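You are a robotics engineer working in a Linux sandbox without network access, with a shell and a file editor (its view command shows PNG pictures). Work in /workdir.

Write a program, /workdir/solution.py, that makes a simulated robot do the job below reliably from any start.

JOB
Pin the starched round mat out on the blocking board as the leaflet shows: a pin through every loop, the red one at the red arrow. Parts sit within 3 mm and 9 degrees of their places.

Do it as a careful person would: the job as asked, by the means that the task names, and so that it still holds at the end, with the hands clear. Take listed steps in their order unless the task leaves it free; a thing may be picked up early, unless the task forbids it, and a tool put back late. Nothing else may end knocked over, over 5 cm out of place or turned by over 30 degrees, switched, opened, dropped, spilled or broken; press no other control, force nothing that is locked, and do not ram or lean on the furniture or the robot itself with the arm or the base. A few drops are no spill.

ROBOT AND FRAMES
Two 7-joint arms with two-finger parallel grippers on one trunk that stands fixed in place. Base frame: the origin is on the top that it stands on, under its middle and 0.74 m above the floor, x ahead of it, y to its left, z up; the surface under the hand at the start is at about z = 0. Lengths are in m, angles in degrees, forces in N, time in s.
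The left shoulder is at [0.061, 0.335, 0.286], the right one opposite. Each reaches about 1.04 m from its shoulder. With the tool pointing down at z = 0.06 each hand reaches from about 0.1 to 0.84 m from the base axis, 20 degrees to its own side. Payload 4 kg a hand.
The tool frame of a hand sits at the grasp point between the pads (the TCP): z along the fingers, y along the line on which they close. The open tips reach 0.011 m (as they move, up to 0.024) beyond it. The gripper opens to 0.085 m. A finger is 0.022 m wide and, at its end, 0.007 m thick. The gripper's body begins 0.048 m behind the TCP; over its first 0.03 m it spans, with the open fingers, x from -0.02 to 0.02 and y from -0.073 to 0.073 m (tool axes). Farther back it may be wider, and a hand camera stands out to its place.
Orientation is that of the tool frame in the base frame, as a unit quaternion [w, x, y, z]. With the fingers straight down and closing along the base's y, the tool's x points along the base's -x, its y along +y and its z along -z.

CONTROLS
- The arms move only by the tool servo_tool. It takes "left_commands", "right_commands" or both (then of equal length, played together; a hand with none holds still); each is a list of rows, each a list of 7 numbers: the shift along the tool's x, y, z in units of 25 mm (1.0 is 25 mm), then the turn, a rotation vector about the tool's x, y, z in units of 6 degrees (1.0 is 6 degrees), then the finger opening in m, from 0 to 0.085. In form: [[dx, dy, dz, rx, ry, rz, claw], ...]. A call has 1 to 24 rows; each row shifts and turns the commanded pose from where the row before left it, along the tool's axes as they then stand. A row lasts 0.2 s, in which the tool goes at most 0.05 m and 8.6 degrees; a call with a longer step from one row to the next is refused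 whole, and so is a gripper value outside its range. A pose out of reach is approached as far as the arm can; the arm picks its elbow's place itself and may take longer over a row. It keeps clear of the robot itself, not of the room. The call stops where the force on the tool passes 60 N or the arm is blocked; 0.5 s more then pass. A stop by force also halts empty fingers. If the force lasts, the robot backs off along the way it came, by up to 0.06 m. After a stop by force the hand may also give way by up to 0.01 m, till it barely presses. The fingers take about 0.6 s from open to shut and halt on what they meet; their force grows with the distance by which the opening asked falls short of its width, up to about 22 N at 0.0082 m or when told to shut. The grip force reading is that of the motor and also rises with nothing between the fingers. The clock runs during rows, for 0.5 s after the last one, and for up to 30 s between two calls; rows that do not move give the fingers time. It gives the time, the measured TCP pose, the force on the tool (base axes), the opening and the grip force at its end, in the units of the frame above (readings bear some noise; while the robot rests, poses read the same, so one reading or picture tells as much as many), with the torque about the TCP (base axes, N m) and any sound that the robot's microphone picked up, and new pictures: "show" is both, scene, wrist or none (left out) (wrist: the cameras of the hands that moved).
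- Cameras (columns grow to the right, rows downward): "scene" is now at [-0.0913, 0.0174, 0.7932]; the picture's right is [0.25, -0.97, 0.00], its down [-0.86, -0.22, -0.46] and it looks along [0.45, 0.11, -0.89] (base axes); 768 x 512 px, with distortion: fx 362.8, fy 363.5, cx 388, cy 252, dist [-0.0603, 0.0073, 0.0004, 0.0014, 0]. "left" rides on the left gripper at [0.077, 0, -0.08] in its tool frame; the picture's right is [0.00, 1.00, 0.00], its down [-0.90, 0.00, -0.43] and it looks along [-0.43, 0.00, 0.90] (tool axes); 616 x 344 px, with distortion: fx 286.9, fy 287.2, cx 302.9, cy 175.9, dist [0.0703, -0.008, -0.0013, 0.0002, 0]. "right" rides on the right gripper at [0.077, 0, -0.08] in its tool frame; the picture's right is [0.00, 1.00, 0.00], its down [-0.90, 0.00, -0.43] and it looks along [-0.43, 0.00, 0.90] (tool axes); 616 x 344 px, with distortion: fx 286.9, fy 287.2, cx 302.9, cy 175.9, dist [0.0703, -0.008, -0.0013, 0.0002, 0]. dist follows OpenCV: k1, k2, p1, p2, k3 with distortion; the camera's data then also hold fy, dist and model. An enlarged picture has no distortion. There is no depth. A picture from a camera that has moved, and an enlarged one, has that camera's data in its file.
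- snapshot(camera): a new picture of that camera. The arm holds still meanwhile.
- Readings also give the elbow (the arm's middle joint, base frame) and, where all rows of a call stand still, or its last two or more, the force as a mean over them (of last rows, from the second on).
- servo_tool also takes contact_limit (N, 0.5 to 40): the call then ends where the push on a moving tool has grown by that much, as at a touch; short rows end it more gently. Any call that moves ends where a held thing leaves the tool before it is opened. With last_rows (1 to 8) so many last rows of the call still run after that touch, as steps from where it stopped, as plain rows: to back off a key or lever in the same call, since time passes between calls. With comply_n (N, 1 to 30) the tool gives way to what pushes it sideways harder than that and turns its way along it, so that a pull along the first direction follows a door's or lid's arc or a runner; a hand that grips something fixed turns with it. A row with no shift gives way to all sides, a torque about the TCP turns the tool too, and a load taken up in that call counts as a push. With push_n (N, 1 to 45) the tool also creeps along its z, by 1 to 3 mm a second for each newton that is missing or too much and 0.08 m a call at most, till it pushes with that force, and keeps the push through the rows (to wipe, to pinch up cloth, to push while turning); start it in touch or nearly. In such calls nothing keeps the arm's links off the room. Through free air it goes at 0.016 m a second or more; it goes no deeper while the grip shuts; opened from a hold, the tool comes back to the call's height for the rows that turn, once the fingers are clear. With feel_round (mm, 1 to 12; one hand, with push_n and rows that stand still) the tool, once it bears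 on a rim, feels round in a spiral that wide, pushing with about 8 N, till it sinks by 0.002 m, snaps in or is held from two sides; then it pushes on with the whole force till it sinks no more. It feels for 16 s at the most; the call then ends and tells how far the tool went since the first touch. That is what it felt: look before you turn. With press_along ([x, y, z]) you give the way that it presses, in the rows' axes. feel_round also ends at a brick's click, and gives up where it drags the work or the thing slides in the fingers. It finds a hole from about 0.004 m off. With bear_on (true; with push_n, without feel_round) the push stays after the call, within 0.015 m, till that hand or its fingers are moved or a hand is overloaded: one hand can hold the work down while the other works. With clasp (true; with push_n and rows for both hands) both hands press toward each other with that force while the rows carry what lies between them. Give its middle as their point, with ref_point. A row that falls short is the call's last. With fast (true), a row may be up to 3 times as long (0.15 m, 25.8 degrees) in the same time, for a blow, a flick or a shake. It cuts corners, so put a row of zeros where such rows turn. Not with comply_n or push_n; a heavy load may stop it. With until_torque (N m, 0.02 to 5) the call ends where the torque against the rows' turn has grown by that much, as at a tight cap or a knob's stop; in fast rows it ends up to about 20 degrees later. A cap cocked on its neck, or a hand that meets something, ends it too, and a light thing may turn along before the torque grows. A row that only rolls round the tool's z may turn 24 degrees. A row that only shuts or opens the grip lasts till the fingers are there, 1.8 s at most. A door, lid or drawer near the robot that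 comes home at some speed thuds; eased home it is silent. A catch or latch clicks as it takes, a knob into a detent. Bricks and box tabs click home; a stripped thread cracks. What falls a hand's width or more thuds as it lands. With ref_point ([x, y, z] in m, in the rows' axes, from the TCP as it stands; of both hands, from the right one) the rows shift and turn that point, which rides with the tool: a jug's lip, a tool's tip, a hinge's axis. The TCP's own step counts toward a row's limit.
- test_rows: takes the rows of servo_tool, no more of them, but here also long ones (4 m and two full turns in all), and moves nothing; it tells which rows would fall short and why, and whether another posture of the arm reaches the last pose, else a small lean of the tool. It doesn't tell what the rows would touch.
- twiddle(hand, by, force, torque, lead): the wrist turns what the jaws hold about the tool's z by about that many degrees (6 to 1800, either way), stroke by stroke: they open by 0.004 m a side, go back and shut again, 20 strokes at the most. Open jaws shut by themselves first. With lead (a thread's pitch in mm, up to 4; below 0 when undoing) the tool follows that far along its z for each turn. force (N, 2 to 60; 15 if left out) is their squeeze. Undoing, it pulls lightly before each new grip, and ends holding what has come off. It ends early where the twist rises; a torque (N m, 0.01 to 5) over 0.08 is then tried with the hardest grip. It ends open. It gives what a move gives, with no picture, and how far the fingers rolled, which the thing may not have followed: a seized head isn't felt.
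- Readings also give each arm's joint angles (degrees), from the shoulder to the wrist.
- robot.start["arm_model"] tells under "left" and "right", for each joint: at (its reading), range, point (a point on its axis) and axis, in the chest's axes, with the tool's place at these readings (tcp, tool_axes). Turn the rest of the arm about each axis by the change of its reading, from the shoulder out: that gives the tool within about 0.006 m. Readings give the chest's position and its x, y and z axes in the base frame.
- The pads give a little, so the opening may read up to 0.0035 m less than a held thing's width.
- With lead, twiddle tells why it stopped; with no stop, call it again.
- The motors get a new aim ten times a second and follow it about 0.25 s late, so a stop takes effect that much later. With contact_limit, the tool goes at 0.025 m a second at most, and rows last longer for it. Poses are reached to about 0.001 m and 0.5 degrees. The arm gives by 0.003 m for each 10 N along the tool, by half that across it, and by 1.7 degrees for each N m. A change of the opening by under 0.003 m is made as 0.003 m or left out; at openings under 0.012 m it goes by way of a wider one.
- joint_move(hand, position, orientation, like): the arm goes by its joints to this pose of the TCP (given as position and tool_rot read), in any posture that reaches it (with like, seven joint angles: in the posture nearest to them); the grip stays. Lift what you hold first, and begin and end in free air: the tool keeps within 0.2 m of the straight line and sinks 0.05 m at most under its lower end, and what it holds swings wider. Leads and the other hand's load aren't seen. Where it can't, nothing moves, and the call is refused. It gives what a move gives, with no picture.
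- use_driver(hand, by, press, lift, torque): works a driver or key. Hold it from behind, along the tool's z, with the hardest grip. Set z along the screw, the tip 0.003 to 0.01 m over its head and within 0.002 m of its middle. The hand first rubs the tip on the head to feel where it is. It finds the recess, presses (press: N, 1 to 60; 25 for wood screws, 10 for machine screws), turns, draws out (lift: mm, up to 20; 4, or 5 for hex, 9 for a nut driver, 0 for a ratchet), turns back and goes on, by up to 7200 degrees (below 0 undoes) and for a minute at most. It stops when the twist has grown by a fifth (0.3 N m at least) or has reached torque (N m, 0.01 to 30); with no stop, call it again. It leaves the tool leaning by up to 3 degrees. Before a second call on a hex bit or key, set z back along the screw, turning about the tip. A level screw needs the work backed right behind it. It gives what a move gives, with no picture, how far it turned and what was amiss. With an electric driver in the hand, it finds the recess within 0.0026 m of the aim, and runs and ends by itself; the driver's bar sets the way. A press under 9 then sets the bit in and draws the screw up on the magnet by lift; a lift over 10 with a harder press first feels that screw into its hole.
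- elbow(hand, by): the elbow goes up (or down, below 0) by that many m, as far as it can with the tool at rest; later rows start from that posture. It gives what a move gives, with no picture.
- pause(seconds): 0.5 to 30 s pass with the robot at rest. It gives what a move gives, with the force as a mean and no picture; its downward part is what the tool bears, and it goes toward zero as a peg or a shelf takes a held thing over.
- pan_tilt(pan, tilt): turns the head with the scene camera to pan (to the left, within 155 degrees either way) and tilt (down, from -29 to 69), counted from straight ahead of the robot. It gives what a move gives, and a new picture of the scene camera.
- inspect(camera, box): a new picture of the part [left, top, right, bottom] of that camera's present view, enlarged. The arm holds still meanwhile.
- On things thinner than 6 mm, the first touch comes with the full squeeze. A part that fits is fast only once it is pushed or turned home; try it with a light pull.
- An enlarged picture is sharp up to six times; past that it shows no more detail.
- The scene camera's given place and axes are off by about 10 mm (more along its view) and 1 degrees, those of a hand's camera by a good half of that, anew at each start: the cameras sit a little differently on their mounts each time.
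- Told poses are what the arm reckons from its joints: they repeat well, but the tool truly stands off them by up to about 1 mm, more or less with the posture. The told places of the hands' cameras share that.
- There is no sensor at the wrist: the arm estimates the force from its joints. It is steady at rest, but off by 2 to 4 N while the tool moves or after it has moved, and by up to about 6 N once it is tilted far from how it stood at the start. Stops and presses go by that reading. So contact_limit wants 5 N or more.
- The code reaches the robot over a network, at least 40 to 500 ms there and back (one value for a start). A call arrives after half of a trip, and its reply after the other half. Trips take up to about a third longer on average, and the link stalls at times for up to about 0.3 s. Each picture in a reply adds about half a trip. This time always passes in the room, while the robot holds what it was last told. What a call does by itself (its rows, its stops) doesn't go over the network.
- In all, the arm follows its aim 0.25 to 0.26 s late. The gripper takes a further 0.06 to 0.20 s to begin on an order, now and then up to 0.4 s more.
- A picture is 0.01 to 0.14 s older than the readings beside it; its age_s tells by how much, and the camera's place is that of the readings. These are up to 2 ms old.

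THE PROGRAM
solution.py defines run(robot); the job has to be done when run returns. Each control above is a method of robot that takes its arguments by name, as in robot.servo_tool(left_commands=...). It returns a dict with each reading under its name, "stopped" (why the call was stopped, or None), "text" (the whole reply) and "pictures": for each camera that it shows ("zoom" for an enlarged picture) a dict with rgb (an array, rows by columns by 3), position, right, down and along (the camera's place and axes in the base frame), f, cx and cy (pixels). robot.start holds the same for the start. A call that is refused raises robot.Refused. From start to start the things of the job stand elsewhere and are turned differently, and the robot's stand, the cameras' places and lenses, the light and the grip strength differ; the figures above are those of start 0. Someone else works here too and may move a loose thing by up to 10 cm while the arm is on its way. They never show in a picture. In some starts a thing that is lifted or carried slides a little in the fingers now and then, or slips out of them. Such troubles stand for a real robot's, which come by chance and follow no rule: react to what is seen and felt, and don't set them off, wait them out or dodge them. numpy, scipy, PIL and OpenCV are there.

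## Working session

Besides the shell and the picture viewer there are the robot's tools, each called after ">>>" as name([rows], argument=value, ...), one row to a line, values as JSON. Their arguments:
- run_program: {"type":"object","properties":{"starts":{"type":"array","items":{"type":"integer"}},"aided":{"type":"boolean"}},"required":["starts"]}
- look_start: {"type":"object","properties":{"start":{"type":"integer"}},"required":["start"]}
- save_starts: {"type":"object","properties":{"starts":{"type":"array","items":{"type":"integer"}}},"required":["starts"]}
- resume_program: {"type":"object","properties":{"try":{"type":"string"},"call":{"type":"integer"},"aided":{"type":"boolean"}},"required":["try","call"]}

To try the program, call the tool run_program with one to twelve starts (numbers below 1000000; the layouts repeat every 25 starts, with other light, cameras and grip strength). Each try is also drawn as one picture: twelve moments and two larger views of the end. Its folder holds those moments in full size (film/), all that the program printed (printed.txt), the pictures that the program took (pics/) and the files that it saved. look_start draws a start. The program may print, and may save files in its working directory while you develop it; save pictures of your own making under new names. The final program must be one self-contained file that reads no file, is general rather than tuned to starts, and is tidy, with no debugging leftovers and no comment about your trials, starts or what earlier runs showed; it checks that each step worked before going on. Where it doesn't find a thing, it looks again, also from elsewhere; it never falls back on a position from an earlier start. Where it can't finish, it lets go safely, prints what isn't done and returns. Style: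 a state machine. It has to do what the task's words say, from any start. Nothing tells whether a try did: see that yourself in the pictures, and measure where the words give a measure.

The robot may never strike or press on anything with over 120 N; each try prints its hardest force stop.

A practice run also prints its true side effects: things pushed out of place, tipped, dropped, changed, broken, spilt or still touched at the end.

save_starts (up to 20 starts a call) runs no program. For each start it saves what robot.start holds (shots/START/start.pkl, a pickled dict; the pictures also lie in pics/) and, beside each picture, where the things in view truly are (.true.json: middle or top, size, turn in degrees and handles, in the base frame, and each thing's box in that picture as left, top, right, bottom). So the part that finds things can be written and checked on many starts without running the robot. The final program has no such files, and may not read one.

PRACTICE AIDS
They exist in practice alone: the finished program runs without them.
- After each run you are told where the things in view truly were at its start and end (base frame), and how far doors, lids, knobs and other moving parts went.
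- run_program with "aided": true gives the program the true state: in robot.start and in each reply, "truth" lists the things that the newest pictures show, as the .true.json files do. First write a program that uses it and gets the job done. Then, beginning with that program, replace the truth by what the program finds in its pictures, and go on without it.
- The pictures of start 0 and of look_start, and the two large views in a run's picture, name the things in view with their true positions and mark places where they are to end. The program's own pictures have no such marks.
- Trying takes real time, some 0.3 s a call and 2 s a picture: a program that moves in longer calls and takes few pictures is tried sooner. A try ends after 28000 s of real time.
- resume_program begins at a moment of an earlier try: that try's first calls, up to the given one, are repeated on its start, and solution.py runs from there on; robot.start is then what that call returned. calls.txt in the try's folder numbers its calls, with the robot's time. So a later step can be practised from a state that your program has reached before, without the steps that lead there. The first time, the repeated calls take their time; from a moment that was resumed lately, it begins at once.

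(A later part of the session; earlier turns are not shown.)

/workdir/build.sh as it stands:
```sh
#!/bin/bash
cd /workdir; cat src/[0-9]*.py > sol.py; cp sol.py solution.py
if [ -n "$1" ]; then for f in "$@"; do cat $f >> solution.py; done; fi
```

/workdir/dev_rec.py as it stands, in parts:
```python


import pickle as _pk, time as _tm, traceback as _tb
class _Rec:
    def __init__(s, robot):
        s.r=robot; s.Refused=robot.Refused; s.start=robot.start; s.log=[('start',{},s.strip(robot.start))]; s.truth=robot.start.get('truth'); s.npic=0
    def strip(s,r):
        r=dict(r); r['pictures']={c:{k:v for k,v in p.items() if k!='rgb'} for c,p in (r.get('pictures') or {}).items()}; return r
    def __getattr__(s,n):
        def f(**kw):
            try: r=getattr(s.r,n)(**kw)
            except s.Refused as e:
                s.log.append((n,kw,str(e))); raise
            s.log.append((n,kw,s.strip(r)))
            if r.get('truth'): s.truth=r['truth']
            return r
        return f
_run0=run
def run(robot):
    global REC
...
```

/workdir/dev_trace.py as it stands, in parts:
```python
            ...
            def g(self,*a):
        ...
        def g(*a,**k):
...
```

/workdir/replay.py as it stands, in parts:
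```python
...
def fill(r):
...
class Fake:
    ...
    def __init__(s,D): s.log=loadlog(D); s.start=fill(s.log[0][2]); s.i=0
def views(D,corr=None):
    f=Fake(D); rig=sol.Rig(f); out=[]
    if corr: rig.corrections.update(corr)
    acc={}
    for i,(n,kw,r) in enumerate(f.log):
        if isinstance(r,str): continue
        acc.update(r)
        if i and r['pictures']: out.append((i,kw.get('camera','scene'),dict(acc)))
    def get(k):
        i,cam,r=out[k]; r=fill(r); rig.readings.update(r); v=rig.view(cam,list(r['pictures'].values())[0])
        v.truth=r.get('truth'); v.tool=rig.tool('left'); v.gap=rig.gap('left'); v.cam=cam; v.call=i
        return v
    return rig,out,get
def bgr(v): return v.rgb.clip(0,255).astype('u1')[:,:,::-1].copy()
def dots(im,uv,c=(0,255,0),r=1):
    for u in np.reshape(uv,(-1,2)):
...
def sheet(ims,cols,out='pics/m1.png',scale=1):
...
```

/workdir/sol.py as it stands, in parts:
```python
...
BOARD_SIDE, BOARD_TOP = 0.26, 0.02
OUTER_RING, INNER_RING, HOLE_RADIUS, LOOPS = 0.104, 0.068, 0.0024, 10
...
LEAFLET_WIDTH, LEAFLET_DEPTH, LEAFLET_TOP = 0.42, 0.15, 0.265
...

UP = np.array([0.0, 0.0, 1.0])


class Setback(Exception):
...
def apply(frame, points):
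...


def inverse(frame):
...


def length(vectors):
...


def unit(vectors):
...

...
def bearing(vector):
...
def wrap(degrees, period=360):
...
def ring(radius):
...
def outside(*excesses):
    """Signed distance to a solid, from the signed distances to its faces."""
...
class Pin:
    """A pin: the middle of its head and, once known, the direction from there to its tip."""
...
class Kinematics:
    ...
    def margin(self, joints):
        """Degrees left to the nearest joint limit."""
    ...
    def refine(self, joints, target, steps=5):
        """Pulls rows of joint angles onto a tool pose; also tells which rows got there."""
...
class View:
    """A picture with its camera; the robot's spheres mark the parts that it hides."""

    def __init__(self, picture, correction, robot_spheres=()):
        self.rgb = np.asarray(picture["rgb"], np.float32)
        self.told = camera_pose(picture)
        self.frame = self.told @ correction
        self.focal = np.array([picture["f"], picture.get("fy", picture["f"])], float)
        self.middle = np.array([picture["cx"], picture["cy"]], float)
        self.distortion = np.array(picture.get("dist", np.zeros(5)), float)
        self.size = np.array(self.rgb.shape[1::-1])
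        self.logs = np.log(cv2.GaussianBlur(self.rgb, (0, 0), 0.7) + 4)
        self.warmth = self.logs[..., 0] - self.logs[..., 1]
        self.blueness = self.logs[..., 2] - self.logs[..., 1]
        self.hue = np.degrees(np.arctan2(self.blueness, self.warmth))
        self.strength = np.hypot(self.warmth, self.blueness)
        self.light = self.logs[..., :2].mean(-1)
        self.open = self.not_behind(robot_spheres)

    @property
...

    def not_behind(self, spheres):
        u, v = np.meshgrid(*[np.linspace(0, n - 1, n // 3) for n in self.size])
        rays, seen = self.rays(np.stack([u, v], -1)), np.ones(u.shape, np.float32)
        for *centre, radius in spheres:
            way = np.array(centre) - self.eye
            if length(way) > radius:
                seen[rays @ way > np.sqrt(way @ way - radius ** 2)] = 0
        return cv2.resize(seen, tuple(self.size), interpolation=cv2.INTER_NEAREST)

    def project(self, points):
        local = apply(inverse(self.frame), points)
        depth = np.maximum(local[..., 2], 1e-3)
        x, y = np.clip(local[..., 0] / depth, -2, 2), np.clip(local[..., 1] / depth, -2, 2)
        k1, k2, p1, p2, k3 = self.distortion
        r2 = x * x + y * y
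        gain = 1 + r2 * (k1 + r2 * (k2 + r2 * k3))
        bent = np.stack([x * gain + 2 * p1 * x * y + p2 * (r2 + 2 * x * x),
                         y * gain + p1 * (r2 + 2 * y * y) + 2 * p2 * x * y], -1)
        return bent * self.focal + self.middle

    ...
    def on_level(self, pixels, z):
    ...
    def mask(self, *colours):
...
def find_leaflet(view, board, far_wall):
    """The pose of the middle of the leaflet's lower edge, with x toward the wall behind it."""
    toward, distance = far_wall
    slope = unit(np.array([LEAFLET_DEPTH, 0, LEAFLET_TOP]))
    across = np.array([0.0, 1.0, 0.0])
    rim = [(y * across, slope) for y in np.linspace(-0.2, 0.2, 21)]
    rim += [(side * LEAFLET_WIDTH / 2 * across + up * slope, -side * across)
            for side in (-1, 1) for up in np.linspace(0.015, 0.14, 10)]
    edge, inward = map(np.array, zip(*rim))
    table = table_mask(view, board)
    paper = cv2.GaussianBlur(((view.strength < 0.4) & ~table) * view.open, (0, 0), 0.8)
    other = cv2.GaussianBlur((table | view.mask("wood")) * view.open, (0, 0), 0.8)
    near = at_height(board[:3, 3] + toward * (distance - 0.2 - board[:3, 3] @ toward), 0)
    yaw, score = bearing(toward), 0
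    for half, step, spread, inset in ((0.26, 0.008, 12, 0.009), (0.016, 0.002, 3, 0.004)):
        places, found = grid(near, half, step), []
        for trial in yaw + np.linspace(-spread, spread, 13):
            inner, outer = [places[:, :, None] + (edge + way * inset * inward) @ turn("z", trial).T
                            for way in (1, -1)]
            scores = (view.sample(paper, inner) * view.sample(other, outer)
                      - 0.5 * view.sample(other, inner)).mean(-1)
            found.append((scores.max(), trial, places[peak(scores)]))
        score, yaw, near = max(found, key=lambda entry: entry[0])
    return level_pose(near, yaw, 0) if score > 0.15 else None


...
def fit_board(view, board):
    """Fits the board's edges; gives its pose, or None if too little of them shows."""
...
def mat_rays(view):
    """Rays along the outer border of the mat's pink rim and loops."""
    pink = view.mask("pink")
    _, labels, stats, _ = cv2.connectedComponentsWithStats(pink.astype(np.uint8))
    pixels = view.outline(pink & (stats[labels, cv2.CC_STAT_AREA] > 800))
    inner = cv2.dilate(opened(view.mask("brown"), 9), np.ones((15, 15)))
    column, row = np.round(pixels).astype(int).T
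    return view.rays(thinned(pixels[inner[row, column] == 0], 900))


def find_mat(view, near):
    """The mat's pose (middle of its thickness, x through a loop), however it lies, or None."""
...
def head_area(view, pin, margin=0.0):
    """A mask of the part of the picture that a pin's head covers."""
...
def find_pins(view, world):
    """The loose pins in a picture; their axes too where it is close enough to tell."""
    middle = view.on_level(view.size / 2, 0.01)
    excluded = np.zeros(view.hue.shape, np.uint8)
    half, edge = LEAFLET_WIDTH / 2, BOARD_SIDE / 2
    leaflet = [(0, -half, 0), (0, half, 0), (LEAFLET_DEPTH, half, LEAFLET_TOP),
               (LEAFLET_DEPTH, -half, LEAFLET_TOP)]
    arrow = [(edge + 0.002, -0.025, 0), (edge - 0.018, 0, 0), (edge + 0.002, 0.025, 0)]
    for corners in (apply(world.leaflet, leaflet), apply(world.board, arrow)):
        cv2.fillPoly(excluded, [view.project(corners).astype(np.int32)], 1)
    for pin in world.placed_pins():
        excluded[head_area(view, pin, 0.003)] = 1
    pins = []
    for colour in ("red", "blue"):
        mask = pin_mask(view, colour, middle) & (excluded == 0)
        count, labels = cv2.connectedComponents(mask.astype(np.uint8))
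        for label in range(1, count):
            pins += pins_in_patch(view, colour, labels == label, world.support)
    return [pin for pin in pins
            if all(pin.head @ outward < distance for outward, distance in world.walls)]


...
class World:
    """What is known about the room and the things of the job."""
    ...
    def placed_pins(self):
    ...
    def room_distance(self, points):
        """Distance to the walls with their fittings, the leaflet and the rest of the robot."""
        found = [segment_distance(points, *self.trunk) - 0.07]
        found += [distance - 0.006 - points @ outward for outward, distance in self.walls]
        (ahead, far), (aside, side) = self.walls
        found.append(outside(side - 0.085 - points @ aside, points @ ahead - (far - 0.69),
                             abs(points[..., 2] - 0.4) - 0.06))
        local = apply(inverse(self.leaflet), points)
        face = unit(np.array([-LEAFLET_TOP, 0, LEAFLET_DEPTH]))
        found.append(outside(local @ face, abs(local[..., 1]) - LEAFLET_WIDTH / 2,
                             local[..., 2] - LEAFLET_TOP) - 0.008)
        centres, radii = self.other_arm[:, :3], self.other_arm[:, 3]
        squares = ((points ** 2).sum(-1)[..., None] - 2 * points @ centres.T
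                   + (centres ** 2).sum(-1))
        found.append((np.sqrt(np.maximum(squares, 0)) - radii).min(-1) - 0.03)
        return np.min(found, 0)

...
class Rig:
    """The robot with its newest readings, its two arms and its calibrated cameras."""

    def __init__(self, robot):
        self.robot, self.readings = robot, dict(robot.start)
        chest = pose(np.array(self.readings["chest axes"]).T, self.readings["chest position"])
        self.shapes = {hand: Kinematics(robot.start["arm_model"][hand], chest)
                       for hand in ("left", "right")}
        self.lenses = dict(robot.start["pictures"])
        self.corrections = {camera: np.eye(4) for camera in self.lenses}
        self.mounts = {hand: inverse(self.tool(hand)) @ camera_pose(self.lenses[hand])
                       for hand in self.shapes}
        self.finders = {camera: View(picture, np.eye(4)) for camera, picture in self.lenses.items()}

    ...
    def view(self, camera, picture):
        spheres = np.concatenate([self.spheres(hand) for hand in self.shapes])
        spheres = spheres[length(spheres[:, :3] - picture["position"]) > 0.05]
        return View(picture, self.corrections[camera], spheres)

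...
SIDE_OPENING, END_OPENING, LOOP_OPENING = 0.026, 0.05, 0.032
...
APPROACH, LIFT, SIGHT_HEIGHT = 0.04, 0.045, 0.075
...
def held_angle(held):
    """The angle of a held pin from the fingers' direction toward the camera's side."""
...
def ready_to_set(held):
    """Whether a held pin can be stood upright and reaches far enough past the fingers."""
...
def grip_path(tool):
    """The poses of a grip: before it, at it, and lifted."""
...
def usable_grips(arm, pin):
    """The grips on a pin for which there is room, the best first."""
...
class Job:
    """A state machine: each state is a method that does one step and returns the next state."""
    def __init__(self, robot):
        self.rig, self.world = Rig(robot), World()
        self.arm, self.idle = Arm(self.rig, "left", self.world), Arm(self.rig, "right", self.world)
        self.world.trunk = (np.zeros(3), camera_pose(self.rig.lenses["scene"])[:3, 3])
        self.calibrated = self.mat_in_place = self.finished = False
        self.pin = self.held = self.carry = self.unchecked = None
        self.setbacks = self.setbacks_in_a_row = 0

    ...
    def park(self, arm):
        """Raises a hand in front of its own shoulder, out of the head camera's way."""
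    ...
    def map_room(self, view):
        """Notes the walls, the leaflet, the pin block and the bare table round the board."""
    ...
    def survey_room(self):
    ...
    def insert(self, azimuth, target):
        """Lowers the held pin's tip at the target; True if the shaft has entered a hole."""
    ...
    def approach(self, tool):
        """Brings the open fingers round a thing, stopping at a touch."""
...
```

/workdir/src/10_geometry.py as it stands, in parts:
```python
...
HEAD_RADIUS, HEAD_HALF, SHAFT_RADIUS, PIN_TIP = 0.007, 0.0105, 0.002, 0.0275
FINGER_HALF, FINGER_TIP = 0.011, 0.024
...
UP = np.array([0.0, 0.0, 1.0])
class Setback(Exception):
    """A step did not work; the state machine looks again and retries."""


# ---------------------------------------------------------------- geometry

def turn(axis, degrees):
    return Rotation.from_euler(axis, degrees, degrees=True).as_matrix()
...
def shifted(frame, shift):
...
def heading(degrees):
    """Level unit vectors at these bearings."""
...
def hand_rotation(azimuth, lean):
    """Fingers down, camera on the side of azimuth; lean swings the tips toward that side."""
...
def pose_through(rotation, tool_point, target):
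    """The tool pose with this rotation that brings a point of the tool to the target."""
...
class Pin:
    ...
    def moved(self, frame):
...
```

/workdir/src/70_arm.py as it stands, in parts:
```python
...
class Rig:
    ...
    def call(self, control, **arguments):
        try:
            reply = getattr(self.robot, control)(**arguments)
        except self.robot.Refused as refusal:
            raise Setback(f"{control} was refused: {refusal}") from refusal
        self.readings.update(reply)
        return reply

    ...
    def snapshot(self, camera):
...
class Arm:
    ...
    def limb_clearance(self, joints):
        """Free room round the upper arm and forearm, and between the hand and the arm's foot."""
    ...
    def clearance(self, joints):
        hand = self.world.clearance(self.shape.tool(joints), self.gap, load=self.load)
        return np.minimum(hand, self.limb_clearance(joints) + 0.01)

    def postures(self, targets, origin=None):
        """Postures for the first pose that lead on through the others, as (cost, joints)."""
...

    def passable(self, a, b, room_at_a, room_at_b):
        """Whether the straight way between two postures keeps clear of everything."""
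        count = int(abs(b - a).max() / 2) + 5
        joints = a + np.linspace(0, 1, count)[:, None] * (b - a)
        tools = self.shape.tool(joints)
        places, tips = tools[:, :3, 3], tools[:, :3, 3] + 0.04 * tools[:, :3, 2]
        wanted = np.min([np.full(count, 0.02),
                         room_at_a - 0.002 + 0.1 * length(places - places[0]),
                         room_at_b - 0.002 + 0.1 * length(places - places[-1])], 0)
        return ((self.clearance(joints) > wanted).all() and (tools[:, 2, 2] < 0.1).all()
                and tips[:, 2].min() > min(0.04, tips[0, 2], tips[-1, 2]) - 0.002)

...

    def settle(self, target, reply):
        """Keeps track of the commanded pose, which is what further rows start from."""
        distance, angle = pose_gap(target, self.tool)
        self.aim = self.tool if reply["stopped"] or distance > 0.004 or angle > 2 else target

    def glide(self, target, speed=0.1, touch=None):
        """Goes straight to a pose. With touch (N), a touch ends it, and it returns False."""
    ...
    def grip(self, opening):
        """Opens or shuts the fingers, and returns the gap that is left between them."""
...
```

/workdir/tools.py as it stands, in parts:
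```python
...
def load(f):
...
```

View /workdir/pics/m1.png

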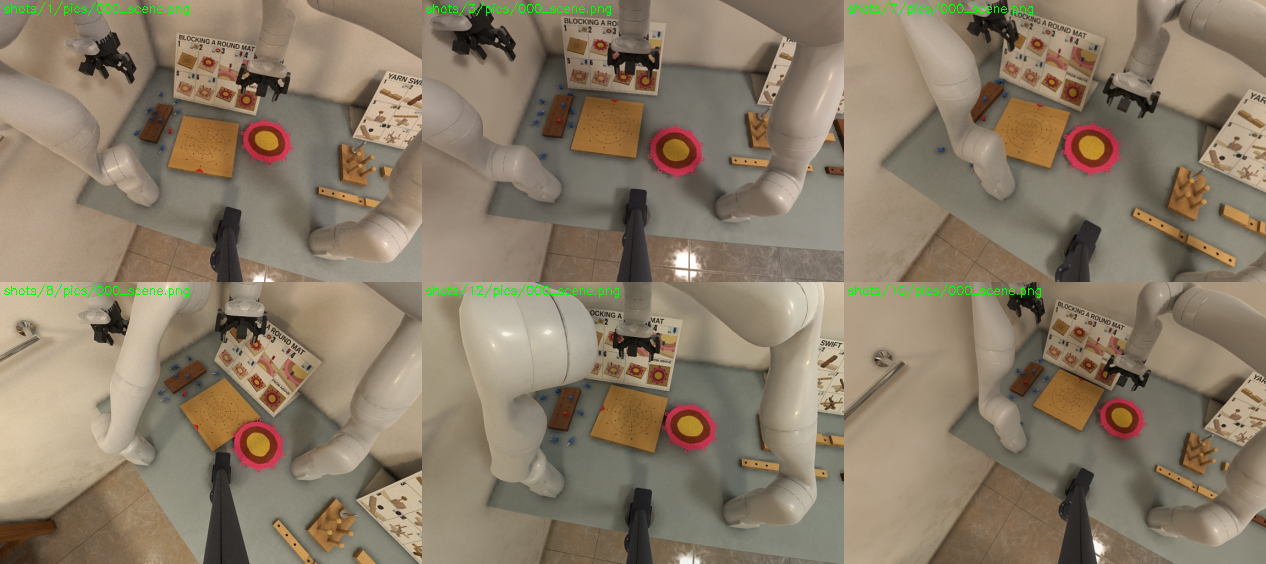

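```bash
cd /workdir && python3 - <<'E'
import re
def sub(f,a,b):
    s=open(f).read(); assert s.count(a)==1,(f,a,s.count(a)); open(f,'w').write(s.replace(a,b))
open('ed.py','w').write('''def sub(f,a,b):
    f='/workdir/src/'+f if not f.startswith('/') else f
    s=open(f).read(); assert s.count(a)==1,(f,a,s.count(a)); open(f,'w').write(s.replace(a,b))
def between(f,a,b,new):
    """replace from marker a (inclusive) to marker b (exclusive)"""
    f='/workdir/src/'+f if not f.startswith('/') else f
    s=open(f).read(); assert s.count(a)==1,(f,a,s.count(a)); i=s.index(a); j=s.index(b,i+len(a)) if b else len(s)
    open(f,'w').write(s[:i]+new+s[j:])
''')
from ed import *
sub('30_view.py','''    """A picture with its camera; the robot's spheres mark the parts that it hides."""

    def __init__(self, picture, correction, robot_spheres=()):''','''    """A picture with its camera. Parts that show the robot or the leaflet are not open."""

    def __init__(self, picture, correction, robot_spheres=(), leaflet=None):''')
sub('30_view.py','''        self.open = self.not_behind(robot_spheres)
''','''        self.past_robot, self.open = self.unhidden(robot_spheres, leaflet)
''')
between('30_view.py','    def not_behind(self, spheres):','    def project(','''    def unhidden(self, spheres, leaflet):
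        """Masks of what is seen past the robot, and past both the robot and the leaflet."""
        u, v = np.meshgrid(*[np.linspace(0, n - 1, n // 3) for n in self.size])
        rays, robot, paper = self.rays(np.stack([u, v], -1)), u < 0, u < 0
        for *centre, radius in spheres:
            way = np.array(centre) - self.eye
            if length(way) > radius:
                robot |= rays @ way > np.sqrt(way @ way - radius ** 2)
        if leaflet is not None:
            eye, rays = apply(inverse(leaflet), self.eye), rays @ leaflet[:3, :3]
            reach = -(eye @ LEAFLET_FACE) / np.minimum(rays @ LEAFLET_FACE, -1e-6)
            _, y, z = np.moveaxis(eye + reach[..., None] * rays, -1, 0)
            paper = (reach > 0) & (abs(y) < LEAFLET_WIDTH / 2) & (z > 0.008) & (z < LEAFLET_TOP)
        return [cv2.resize(1 - hidden.astype(np.float32), tuple(self.size),
                           interpolation=cv2.INTER_NEAREST) for hidden in (robot, robot | paper)]

''')
sub('10_geometry.py','''UP = np.array([0.0, 0.0, 1.0])
''','''UP = np.array([0.0, 0.0, 1.0])
LEAFLET_FACE = np.array([-LEAFLET_TOP, 0, LEAFLET_DEPTH]) / np.hypot(LEAFLET_TOP, LEAFLET_DEPTH)
''')
sub('60_world.py','''        face = unit(np.array([-LEAFLET_TOP, 0, LEAFLET_DEPTH]))
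        found.append(outside(local @ face,''','''        found.append(outside(local @ LEAFLET_FACE,''')
sub('40_room.py','''~table) * view.open, (0, 0), 0.8)
    other = cv2.GaussianBlur((table | view.mask("wood")) * view.open,''','''~table) * view.past_robot, (0, 0), 0.8)
    other = cv2.GaussianBlur((table | view.mask("wood")) * view.past_robot,''')
sub('70_arm.py','''    def __init__(self, robot):
        self.robot, self.readings = robot, dict(robot.start)''','''    def __init__(self, robot, world):
        self.robot, self.world, self.readings = robot, world, dict(robot.start)''')
sub('70_arm.py','return View(picture, self.corrections[camera], spheres)','return View(picture, self.corrections[camera], spheres, self.world.leaflet)')
sub('80_job.py','''        self.rig, self.world = Rig(robot), World()
''','''        self.world = World()
        self.rig = Rig(robot, self.world)
''')
sub('50_parts.py','''    pink = view.mask("pink")
''','''    pink = view.mask("pink") & ~view.on_leaflet
''')
sub('30_view.py','''        self.past_robot, self.open = self.unhidden(robot_spheres, leaflet)
''','''        self.past_robot, self.open = self.unhidden(robot_spheres, leaflet)
        self.on_leaflet = self.past_robot > self.open
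''')
between('50_parts.py','''    excluded = np.zeros(view.hue.shape, np.uint8)
    half''','''    pins = []
    for colour in ("red"''','''    u, v = np.meshgrid(*map(np.arange, view.size))
    x, y, _ = np.moveaxis(apply(inverse(world.board), view.on_level(np.stack([u, v], -1),
                                                                    BOARD_TOP)), -1, 0)
    arrow = (x < BOARD_SIDE / 2 + 0.002) & (abs(y) < 1.25 * (x - BOARD_SIDE / 2 + 0.018))
    excluded = view.on_leaflet | arrow & view.mask("red")
    for pin in world.placed_pins():
        excluded |= head_area(view, pin, 0.003)
''')
sub('50_parts.py','& (excluded == 0)','& ~excluded')
sub('/workdir/replay.py','''def views(D,corr=None):
    f=Fake(D); rig=sol.Rig(f); out=[]''','''def snaps(D):
    return [(i,n,pickle.loads(b)) for i,n,b in pickle.load(open(D+'/snap.pkl','rb'))]
def mkworld(d):
    w=sol.World(); vars(w).update(d['world']); w.loose=[sol.Pin(**p) for p in w.loose]; return w
def views(D,corr=None):
    S=snaps(D) if os.path.exists(D+'/snap.pkl') else []
    f=Fake(D); rig=sol.Rig(f,sol.World()); out=[]''')
sub('/workdir/replay.py','''        i,cam,r=out[k]; r=fill(r); rig.readings.update(r); v=rig.view(cam,list(r['pictures'].values())[0])
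''','''        i,cam,r=out[k]; r=fill(r); rig.readings.update(r)
        st=[s for s in S if s[0]<i][-1:]
        if st: rig.world=mkworld(st[0][2]); rig.corrections.update(corr or st[0][2]['corr'])
        v=rig.view(cam,list(r['pictures'].values())[0]); v.world=rig.world
        if st: v.state=st[0][1]; v.snap=st[0][2]
''')
open('replay.py','a').write('''def pick(D,states=None,cam=None,calls=None):
    rig,out,get=views(D); S=snaps(D)
    for k,(i,c,r) in enumerate(out):
        st=[s[1] for s in S if s[0]<i][-1]
        if (states is None or st in states) and (cam is None or c==cam) and (calls is None or i in calls): yield get(k)
def tr(v,name): return [t for t in (v.truth or []) if name in t['name']]
''')
E
./build.sh dev_rec.py dev_trace.py; cat > /tmp/a.py <<'E'
import sys; sys.path.insert(0,'/workdir')
from replay import *
from sol import *
ims=[]
for D in ('runs/009_start0','runs/009_start20'):
  for v in pick(D,('check_mat','grip_mat','lay_mat','locate_mat'),'left'):
    if v.call>80: break
    w=v.world; t=tr(v,'mat')[0]; tb=tr(v,'board')
    m=find_mat(v,np.array(t['centre'])); b=fit_board(v,w.board)
    rel=None if m is None else inverse(w.board)@m
    print(D[-2:],v.call,v.state,t['centre'],t['yaw'],tb and (tb[0]['centre'],tb[0]['yaw']), None if m is None else ((m[:3,3]*1000).round(1),wrap(bearing(m[:3,0]),36).round(2)), None if b is None else ((b[:2,3]*1000).round(1),wrap(bearing(b[:3,0]),36).round(2)))
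    if D[-2:]=='20' and len(ims)<6:
        im=bgr(v); 
        if m is not None: dots(im,v.project(apply(m,ring(OUTER_RING))))
        dots(im,v.project(apply(w.board,ring(OUTER_RING))),(255,255,0)); ims.append(im)
sheet(ims,2)
E
python3 /tmp/a.py
```

```text
t0 35 locate_mat [0.265, -0.139, 0.048] -74.0 ([0.348, 0.105, 0.01], 169.0) (array([ 265.3, -139.5,   48. ]), np.float64(15.27)) (array([351.2, 105.6]), np.float64(6.88))
t0 39 grip_mat [0.265, -0.139, 0.048] -74.0 ([0.348, 0.105, 0.01], 169.0) (array([ 264.8, -139.3,   48. ]), np.float64(15.34)) (array([350.3, 106.4]), np.float64(6.88))
t0 48 lay_mat [0.348, 0.105, 0.032] -83.0 ([0.348, 0.105, 0.01], 169.0) (array([347.8, 104.6,  30.2]), np.float64(6.45)) (array([348.2, 105.5]), np.float64(6.68))
t0 53 check_mat [0.35, 0.105, 0.022] -83.0 ([0.348, 0.105, 0.01], 169.0) (array([350.8, 105.1,  22. ]), np.float64(6.95)) (array([349.1, 105.6]), np.float64(6.77))
t0 56 grip_mat [0.35, 0.105, 0.022] -83.0 ([0.348, 0.105, 0.01], 169.0) (array([349.5, 104.9,  22. ]), np.float64(6.96)) (array([348.1, 105.3]), np.float64(6.75))
t0 65 check_mat [0.35, 0.105, 0.022] -83.0 ([0.348, 0.105, 0.01], 169.0) (array([350.8, 105.2,  22. ]), np.float64(6.73)) (array([349. , 105.8]), np.float64(6.81))
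t0 68 grip_mat [0.35, 0.105, 0.022] -83.0 ([0.348, 0.105, 0.01], 169.0) (array([349.7, 105.2,  22. ]), np.float64(6.74)) (array([348.7, 106.1]), np.float64(6.7))
t0 77 check_mat [0.349, 0.106, 0.022] -83.0 ([0.348, 0.105, 0.01], 169.0) (array([349.5, 105.5,  22. ]), np.float64(6.52)) (array([348.8, 105.5]), np.float64(6.69))
20 32 locate_mat [0.327, 0.12, 0.048] -95.0 ([0.328, 0.361, 0.01], -88.0) (array([327.1, 120.4,  48. ]), np.float64(-5.14)) (array([327.3, 363. ]), np.float64(2.07))
20 35 grip_mat [0.327, 0.12, 0.048] -95.0 ([0.328, 0.361, 0.01], -88.0) (array([327.2, 119.8,  48. ]), np.float64(-5.03)) None
20 44 lay_mat [0.328, 0.361, 0.032] -88.0 ([0.328, 0.361, 0.01], -88.0) (array([327.9, 360.9,  29.6]), np.float64(1.91)) (array([328.8, 361.2]), np.float64(2.1))
20 49 check_mat [0.324, 0.368, 0.022] -88.0 ([0.328, 0.361, 0.01], -88.0) (array([324.1, 368.2,  22. ]), np.float64(2.29)) (array([328.4, 361.9]), np.float64(2.13))
20 54 locate_mat [0.324, 0.368, 0.022] -88.0 ([0.328, 0.361, 0.01], -88.0) (array([324.3, 368.4,  22. ]), np.float64(2.34)) (array([328.6, 362. ]), np.float64(2.11))
20 57 grip_mat [0.324, 0.368, 0.022] -88.0 ([0.328, 0.361, 0.01], -88.0) (array([323.4, 367.1,  22. ]), np.float64(2.27)) (array([328.5, 361. ]), np.float64(2.03))
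20 66 check_mat [0.329, 0.363, 0.022] -88.0 ([0.328, 0.361, 0.01], -88.0) (array([330.1, 363.2,  22. ]), np.float64(2.23)) (array([328.8, 361.9]), np.float64(2.14))
20 71 locate_mat [0.329, 0.363, 0.022] -88.0 ([0.328, 0.361, 0.01], -88.0) (array([329.8, 363.1,  22. ]), np.float64(2.24)) (array([328.5, 361.8]), np.float64(2.11))
20 73 check_mat [0.329, 0.363, 0.022] -88.0 ([0.328, 0.361, 0.01], -88.0) (array([330. , 363.1,  22. ]), np.float64(2.27)) (array([328.6, 361.8]), np.float64(2.14))
20 78 locate_mat [0.329, 0.363, 0.022] -88.0 ([0.328, 0.361, 0.01], -88.0) (array([329.7, 363.2,  22. ]), np.float64(2.26)) (array([328.3, 361.8]), np.float64(2.1))
20 80 check_mat [0.329, 0.363, 0.022] -88.0 ([0.328, 0.361, 0.01], -88.0) (array([329.9, 363. ,  22. ]), np.float64(2.24)) (array([328.5, 361.7]), np.float64(2.15))
```

View /workdir/pics/m1.png

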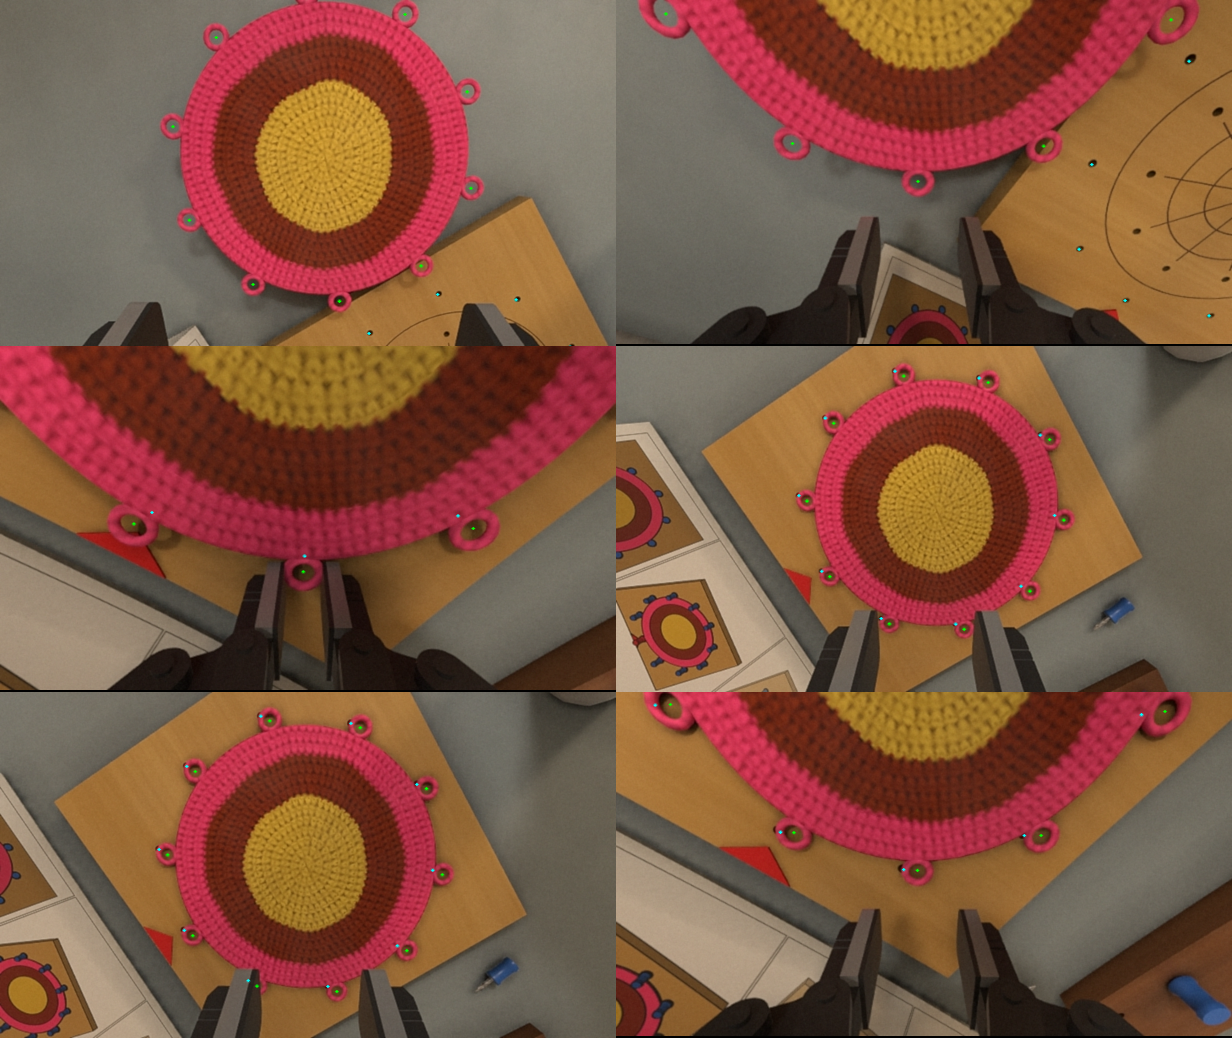

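```bash
cd /workdir && cat > calls.py <<'E'
import pickle,sys,numpy as np
from scipy.spatial.transform import Rotation as R
L=pickle.load(open(sys.argv[1]+'/log.pkl','rb')); h=sys.argv[4] if len(sys.argv)>4 else 'left'
for i in range(int(sys.argv[2]),min(int(sys.argv[3])+1,len(L))):
    n,kw,r=L[i]
    if isinstance(r,str): print(i,n,'REFUSED',r); continue
    if h+'_position' not in r: print(i,n,kw.get('camera')); continue
    w,x,y,z=r[h+'_tool_rot']; M=R.from_quat([x,y,z,w]).as_matrix()
    az=np.degrees(np.arctan2(M[1,1],M[0,1]))+90; ln=np.degrees(np.arcsin(M[2,0]))
    rows=kw.get(h+'_commands')
    snd=[l for l in r['text'].split('\n') if 'sound' in l or 'heard' in l]
    print(i,n[:5],r['t'],r[h+'_position'],f'az{az:.0f} ln{ln:.0f}','F',r[h+'_wrist_force'],'gap',r[h+'_finger_gap'],'rows',rows and len(rows),kw.get('contact_limit',''),(r['stopped'] or '')[:70],*snd)
E
python3 calls.py runs/009_start20 34 49; python3 calls.py runs/009_start20 56 66;  python3 calls.py runs/009_start0 46 77
```

```text
34 joint 64.3 [0.4217, 0.1774, 0.1074] az211 ln0 F [0.2, 0.2, 0.3] gap 0.0328 rows None  
35 snapshot left
36 servo 65.2 [0.4215, 0.1766, 0.0973] az211 ln-0 F [-0.2, 0.2, 0.5] gap 0.0328 rows 1  
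37 servo 67.0 [0.422, 0.1762, 0.0713] az211 ln0 F [0.3, 0.3, 1.3] gap 0.0328 rows 6 6 
38 servo 68.2 [0.4222, 0.1762, 0.0677] az211 ln-0 F [0.3, 1.4, 0.2] gap 0.0328 rows 3 5 
39 servo 69.7 [0.4223, 0.1762, 0.0679] az211 ln-0 F [0.5, 1.3, 0.4] gap 0.0156 rows 3  
40 servo 71.1 [0.4222, 0.1761, 0.091] az211 ln-0 F [0.0, -0.5, -0.7] gap 0.0156 rows 4  
41 servo 76.1 [0.4157, 0.4291, 0.0908] az218 ln-0 F [0.1, -0.4, -1.3] gap 0.0156 rows 22  
42 inspect scene
43 servo 78.1 [0.4154, 0.4291, 0.052] az218 ln-0 F [1.1, -0.4, 1.2] gap 0.0156 rows 5  
44 snapshot left
45 servo 79.7 [0.4152, 0.4301, 0.045] az218 ln-0 F [0.2, 1.0, 1.4] gap 0.0156 rows 4 6 
46 servo 81.1 [0.4155, 0.4304, 0.0448] az219 ln-0 F [0.1, 0.6, 1.4] gap 0.0317 rows 3  
47 servo 82.5 [0.4155, 0.4303, 0.0849] az219 ln-0 F [0.0, -0.5, -1.0] gap 0.0317 rows 4  
48 joint 85.3 [0.3494, 0.3982, 0.2225] az240 ln15 F [0.3, 0.2, -0.8] gap 0.0317 rows None  
49 inspect left
56 joint 96.0 [0.4108, 0.4372, 0.0839] az219 ln0 F [-0.9, 0.1, 0.4] gap 0.0317 rows None  
57 snapshot left
58 servo 97.0 [0.41, 0.435, 0.0743] az219 ln0 F [0.7, 0.5, 1.0] gap 0.0317 rows 1  
59 servo 98.8 [0.4105, 0.4356, 0.0485] az219 ln0 F [0.6, -0.3, 1.1] gap 0.0317 rows 6 6 
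60 servo 100.0 [0.4105, 0.4356, 0.0448] az219 ln0 F [-0.1, 0.8, -0.1] gap 0.0317 rows 3 5 
61 servo 101.6 [0.4106, 0.4356, 0.0448] az218 ln0 F [0.2, -0.1, 0.9] gap 0.0156 rows 3  
62 servo 103.0 [0.4163, 0.4304, 0.0445] az218 ln0 F [-1.0, 0.5, 0.4] gap 0.0156 rows 4 6 
63 servo 104.5 [0.4163, 0.4303, 0.0445] az218 ln0 F [-0.9, 0.2, -0.4] gap 0.0317 rows 3  
64 servo 105.9 [0.4152, 0.43, 0.0859] az218 ln0 F [-0.6, 0.9, -2.0] gap 0.0317 rows 4  
65 joint 108.7 [0.35, 0.3988, 0.2221] az240 ln15 F [0.1, 1.5, -1.0] gap 0.0317 rows None  
66 inspect left
46 inspect scene
47 servo 96.5 [0.4296, 0.1802, 0.0523] az223 ln-0 F [0.5, -1.7, 1.2] gap 0.0157 rows 5  
48 snapshot left
49 servo 98.5 [0.4292, 0.1812, 0.045] az224 ln-0 F [0.2, 0.4, 0.4] gap 0.0157 rows 4 6 
50 servo 100.2 [0.43, 0.1811, 0.0457] az224 ln-0 F [-0.3, -0.3, 0.4] gap 0.0319 rows 3  
51 servo 101.8 [0.4299, 0.1817, 0.0858] az224 ln-0 F [-0.3, 0.0, -1.0] gap 0.0319 rows 4  
52 joint 104.1 [0.3701, 0.1418, 0.2224] az240 ln15 F [0.1, 0.1, 0.1] gap 0.0319 rows None  
53 inspect left
54 servo 106.0 [0.3702, 0.1419, 0.2219] az240 ln15 F [0.4, 0.0, 0.3] gap 0.0319 rows 3  
55 joint 108.9 [0.4317, 0.1802, 0.0839] az223 ln0 F [0.5, -0.7, 1.6] gap 0.0319 rows None  
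56 snapshot left
57 servo 110.2 [0.4303, 0.18, 0.0748] az223 ln-0 F [-0.5, -1.5, 0.9] gap 0.0319 rows 1  
58 servo 112.2 [0.4301, 0.1801, 0.0485] az223 ln-0 F [0.3, -1.3, 2.3] gap 0.0319 rows 6 6 
59 servo 113.5 [0.4299, 0.18, 0.0445] az223 ln0 F [0.8, -0.9, 1.0] gap 0.0319 rows 3 5 
60 servo 115.2 [0.43, 0.18, 0.0448] az223 ln-0 F [0.9, -1.1, 1.5] gap 0.0157 rows 3  
61 servo 116.2 [0.4299, 0.1801, 0.0448] az223 ln-0 F [0.7, -0.9, 1.2] gap 0.0157 rows 1 6 
62 servo 117.9 [0.43, 0.18, 0.0447] az223 ln-0 F [0.8, -1.1, 1.1] gap 0.0319 rows 3  
63 servo 119.5 [0.4298, 0.1805, 0.0856] az223 ln-0 F [-0.1, -0.5, -1.5] gap 0.0319 rows 4  
64 joint 122.2 [0.3817, 0.1339, 0.2218] az220 ln15 F [-0.9, 0.0, 0.4] gap 0.0319 rows None  
65 inspect left
66 servo 124.4 [0.3818, 0.134, 0.2214] az220 ln15 F [-0.9, 0.0, 0.4] gap 0.0319 rows 3  
67 joint 127.3 [0.4603, 0.1179, 0.084] az187 ln0 F [-0.2, -0.2, 1.3] gap 0.0319 rows None  
68 snapshot left
69 servo 128.7 [0.4588, 0.118, 0.0743] az187 ln0 F [-0.4, -0.5, 2.2] gap 0.0319 rows 1  
70 servo 130.6 [0.4593, 0.118, 0.0483] az187 ln0 F [-0.7, -0.6, 2.4] gap 0.0319 rows 6 6 
71 servo 131.9 [0.4595, 0.1184, 0.0444] az187 ln0 F [-0.4, -0.5, 3.5] gap 0.0319 rows 3 5 
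72 servo 133.5 [0.4594, 0.1185, 0.0444] az187 ln0 F [-0.4, -0.5, 3.5] gap 0.0157 rows 3  
73 servo 134.4 [0.4583, 0.1193, 0.0445] az187 ln0 F [-0.8, -1.2, 1.5] gap 0.0157 rows 1 6 
74 servo 135.9 [0.4584, 0.1193, 0.0444] az187 ln0 F [-0.8, -1.2, 1.6] gap 0.0319 rows 3  
75 servo 137.5 [0.4594, 0.1189, 0.0851] az187 ln0 F [0.2, -0.1, -0.8] gap 0.0319 rows 4  
76 joint 140.2 [0.3896, 0.1207, 0.2221] az200 ln15 F [1.6, -0.8, -1.5] gap 0.0319 rows None  
77 inspect left
```

```bash
cd /workdir && python3 - <<'E'
from ed import *
between('70_arm.py','    def passable(self, a, b','    def settle(','''    def passable(self, a, b, ends):
        """Whether the straight way between two postures keeps clear of everything.

        Near the ends of the whole way, given as (place, room), it may be as tight as there.
        """
        count = int(abs(b - a).max() / 2) + 5
        joints = a + np.linspace(0, 1, count)[:, None] * (b - a)
        tools = self.shape.tool(joints)
        wanted = np.min([room - 0.002 + 0.1 * length(tools[:, :3, 3] - place)
                         for place, room in ends], 0)
        return ((self.clearance(joints) > np.minimum(wanted, 0.02)).all()
                and (tools[:, 2, 2] < 0.1).all() and self.shape.margin(b) > 3)

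    def route(self, goal):
        """Postures to pass on the way to a goal posture, at most 45 degrees apart, or None."""
        start = self.joints
        nodes = [start, goal]
        ends = [(self.shape.tool(end)[:3, 3], self.clearance(end)) for end in nodes]
        for batch in range(5):
            if batch == 1:
                nodes += [self.raised(end, lift) for end in nodes for lift in (0.03, 0.07, 0.13)]
            elif batch > 1:
                shares = self.random.uniform(0.1, 0.9, (40, 1))
                spread = self.random.normal(0, 9 * batch, (40, 7)) * [1, 0.7, 0.7, 0.7, 1, 1, 1]
                trials = start + shares * (goal - start) + spread
                nodes += list(trials[self.clearance(trials) > 0.03][:10])
            corners = self.shortest_way(nodes, ends)
            if corners:
                way = [start]
                for corner in corners:
                    count = int(abs(corner - way[-1]).max() / 45) + 1
                    way += list(np.linspace(way[-1], corner, count + 1)[1:])
                return (way if self.load is None else self.lowered(way, ends))[1:]
        return None

    def raised(self, joints, lift):
        return self.shape.refine([joints], shifted(self.shape.tool(joints), lift * UP))[0][0]

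    def shortest_way(self, nodes, ends):
        """The shortest passable chain from the first node to the second, or None."""
        places = self.shape.tool(np.array(nodes))[:, :3, 3]

        def span(i, j):
            return abs(nodes[i] - nodes[j]).max() + 200 * length(places[i] - places[j]) + 5

        pending, reached = [(0, 0, [0])], set()
        while pending:
            pending.sort(reverse=True)
            _, cost, chain = pending.pop()
            last = chain[-1]
            if last in reached or last and not self.passable(nodes[chain[-2]], nodes[last], ends):
                continue
            if last == 1:
                return [nodes[i] for i in chain[1:]]
            reached.add(last)
            pending += [(cost + span(last, i) + (i != 1) * span(i, 1), cost + span(last, i),
                         chain + [i]) for i in range(len(nodes)) if i not in reached]
        return None

    def lowered(self, way, ends):
        """The same way as low as there is room for, so that a load has little way to fall."""
        lowest = min(place[2] for place, _ in ends)
        for i in range(1, len(way) - 1):
            for lift in np.arange(lowest - self.shape.tool(way[i])[2, 3], 0, 0.015):
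                trial = self.raised(way[i], lift)
                if self.passable(way[i - 1], trial, ends) and self.passable(trial, way[i + 1], ends):
                    way[i] = trial
                    break
        return way

    def travel(self, target, then=()):
        """Goes through free air to a pose, in a posture from which the poses in then follow.

        Returns False, without moving, if there is no free way.
        """
        for _, goal in self.postures([target, *then])[:4]:
            way = self.route(goal)
            if way:
                break
        else:
            return False
        try:
            for joints in way[:-1]:
                self.joint_step(self.shape.tool(joints), joints)
            self.joint_step(target, goal)
        except Refusal:
            self.refused = self.refused[-5:] + [goal]
            raise
        return True

    def joint_step(self, target, joints):
        x, y, z, w = Rotation.from_matrix(target[:3, :3]).as_quat().tolist()
        reply = self.rig.call("joint_move", hand=self.hand, position=target[:3, 3].tolist(),
                              orientation=[w, x, y, z], like=joints.tolist())
        self.settle(target, reply)
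        if reply["stopped"]:
            raise Setback(reply["stopped"])

''')
sub('70_arm.py','raise Setback(f"{control} was refused','raise Refusal(f"{control} was refused')
sub('10_geometry.py','''looks again and retries."""
''','''looks again and retries."""


class Refusal(Setback):
    """The robot would not carry out a call."""
''')
sub('70_arm.py','''        hand = self.world.clearance(self.shape.tool(joints), self.gap, load=self.load)
        return np.minimum(hand, self.limb_clearance(joints) + 0.01)''','''        tools = self.shape.tool(joints)
        tips = tools[..., 2, 3] + (FINGER_TIP + PIN_TIP * (self.load is not None)) * tools[..., 2, 2]
        return np.min([self.world.clearance(tools, self.gap, load=self.load), tips - FINGER_HALF,
                       self.limb_clearance(joints) + 0.01], 0)''')
E
cat > dev_drop.py <<'E'


def _truth_pins():
    out=[]
    for t in REC.truth:
        if 'blocking pin' in t['name']:
            ax=-UP if t['tilt']<45 else heading(t['yaw']+90.)
            out.append(Pin(t['name'].split()[0],np.array(t['centre'])-0.0085*ax,ax))
    return out
def _exp(self):
    self.survey_room(); arm,world=self.arm,self.world
    self.park(arm); v=self.rig.snapshot('scene'); self.map_room(v)
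    world.loose=_truth_pins(); arm.grip(SIDE_OPENING)
    trials=[(0.02,0.04,0),(0.0,0.05,90),(0.05,0.04,0),(0.0,0.05,45),(0.1,0.04,0),(0.05,0.06,90),(0.05,0.05,45),(0.1,0.06,90)]
    for speed,h,tilt in trials:
      try:
        for pin in list(world.loose):
            gs=[g for g in usable_grips(arm,pin) if g.width<0.02 and (ready_to_set(pin.moved(inverse(g.tool))) or tilt==0)]
            if tilt==0 and (pin.axis[2]<-0.9 or gs and gs[0].cost<1): continue
            if gs and arm.travel(grip_path(gs[0].tool)[0],grip_path(gs[0].tool)[1:]): break
        else: print('none',speed,h,tilt); continue
        self.approach(gs[0].tool); held=pin.moved(inverse(arm.tool)); arm.grip(0); world.loose.remove(pin)
        arm.load=np.array([[*held.head,0.012],[*held.tip,0.003]]); arm.glide(shifted(arm.aim,LIFT*UP),0.05)
        spot=np.array([0.4,world.mat[1,3]-0.19,h]); ha=held_angle(held)
        lean=np.copysign(90-tilt,ha)-ha
        for az in (90,270):
            tool=pose_through(hand_rotation(az,lean),held.head,spot)
            if arm.travel(tool,[shifted(tool,np.array([0.12,0,0]))]): break
        else: print('unreach')
        step=arm.aim[:3,:3].T@np.array([speed*0.2/0.025,0,0])
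        self.rig.call('servo_tool',left_commands=[[*step,0,0,0,0]]*2+[[*step,0,0,0,0.04]]*4); arm.aim=arm.tool; arm.load=None; arm.opening=0.04
        print('trial',speed,h,tilt,'from',spot)
        for k in range(7):
            self.rig.snapshot('scene')
            print('   ',self.rig.readings['t'],[(p.head.round(3).tolist(),int(bearing(p.axis))) for p in _truth_pins() if p.head[1]<world.board[1,3] and all(length(p.head-q.head)>0.003 for q in world.loose)])
            self.rig.call('pause',seconds=[0.5,0.5,1,1,2,4,0.5][k])
        arm.grip(SIDE_OPENING); self.park(arm); self.rig.snapshot('scene'); 
        print('   end',[(p.head.round(3).tolist(),int(bearing(p.axis))) for p in _truth_pins() if p.head[1]<world.board[1,3] and all(length(p.head-q.head)>0.003 for q in world.loose)])
        world.loose=_truth_pins()
      except Setback as e:
        print('setback',e); arm.load=None; arm.grip(SIDE_OPENING); arm.glide(shifted(arm.aim,0.05*UP)); self.park(arm); self.rig.snapshot('scene'); world.loose=_truth_pins()
Job.run=_exp
E
./build.sh dev_rec.py dev_trace.py dev_drop.py; python3 -c "import sol"
```

```text
(no output)
```

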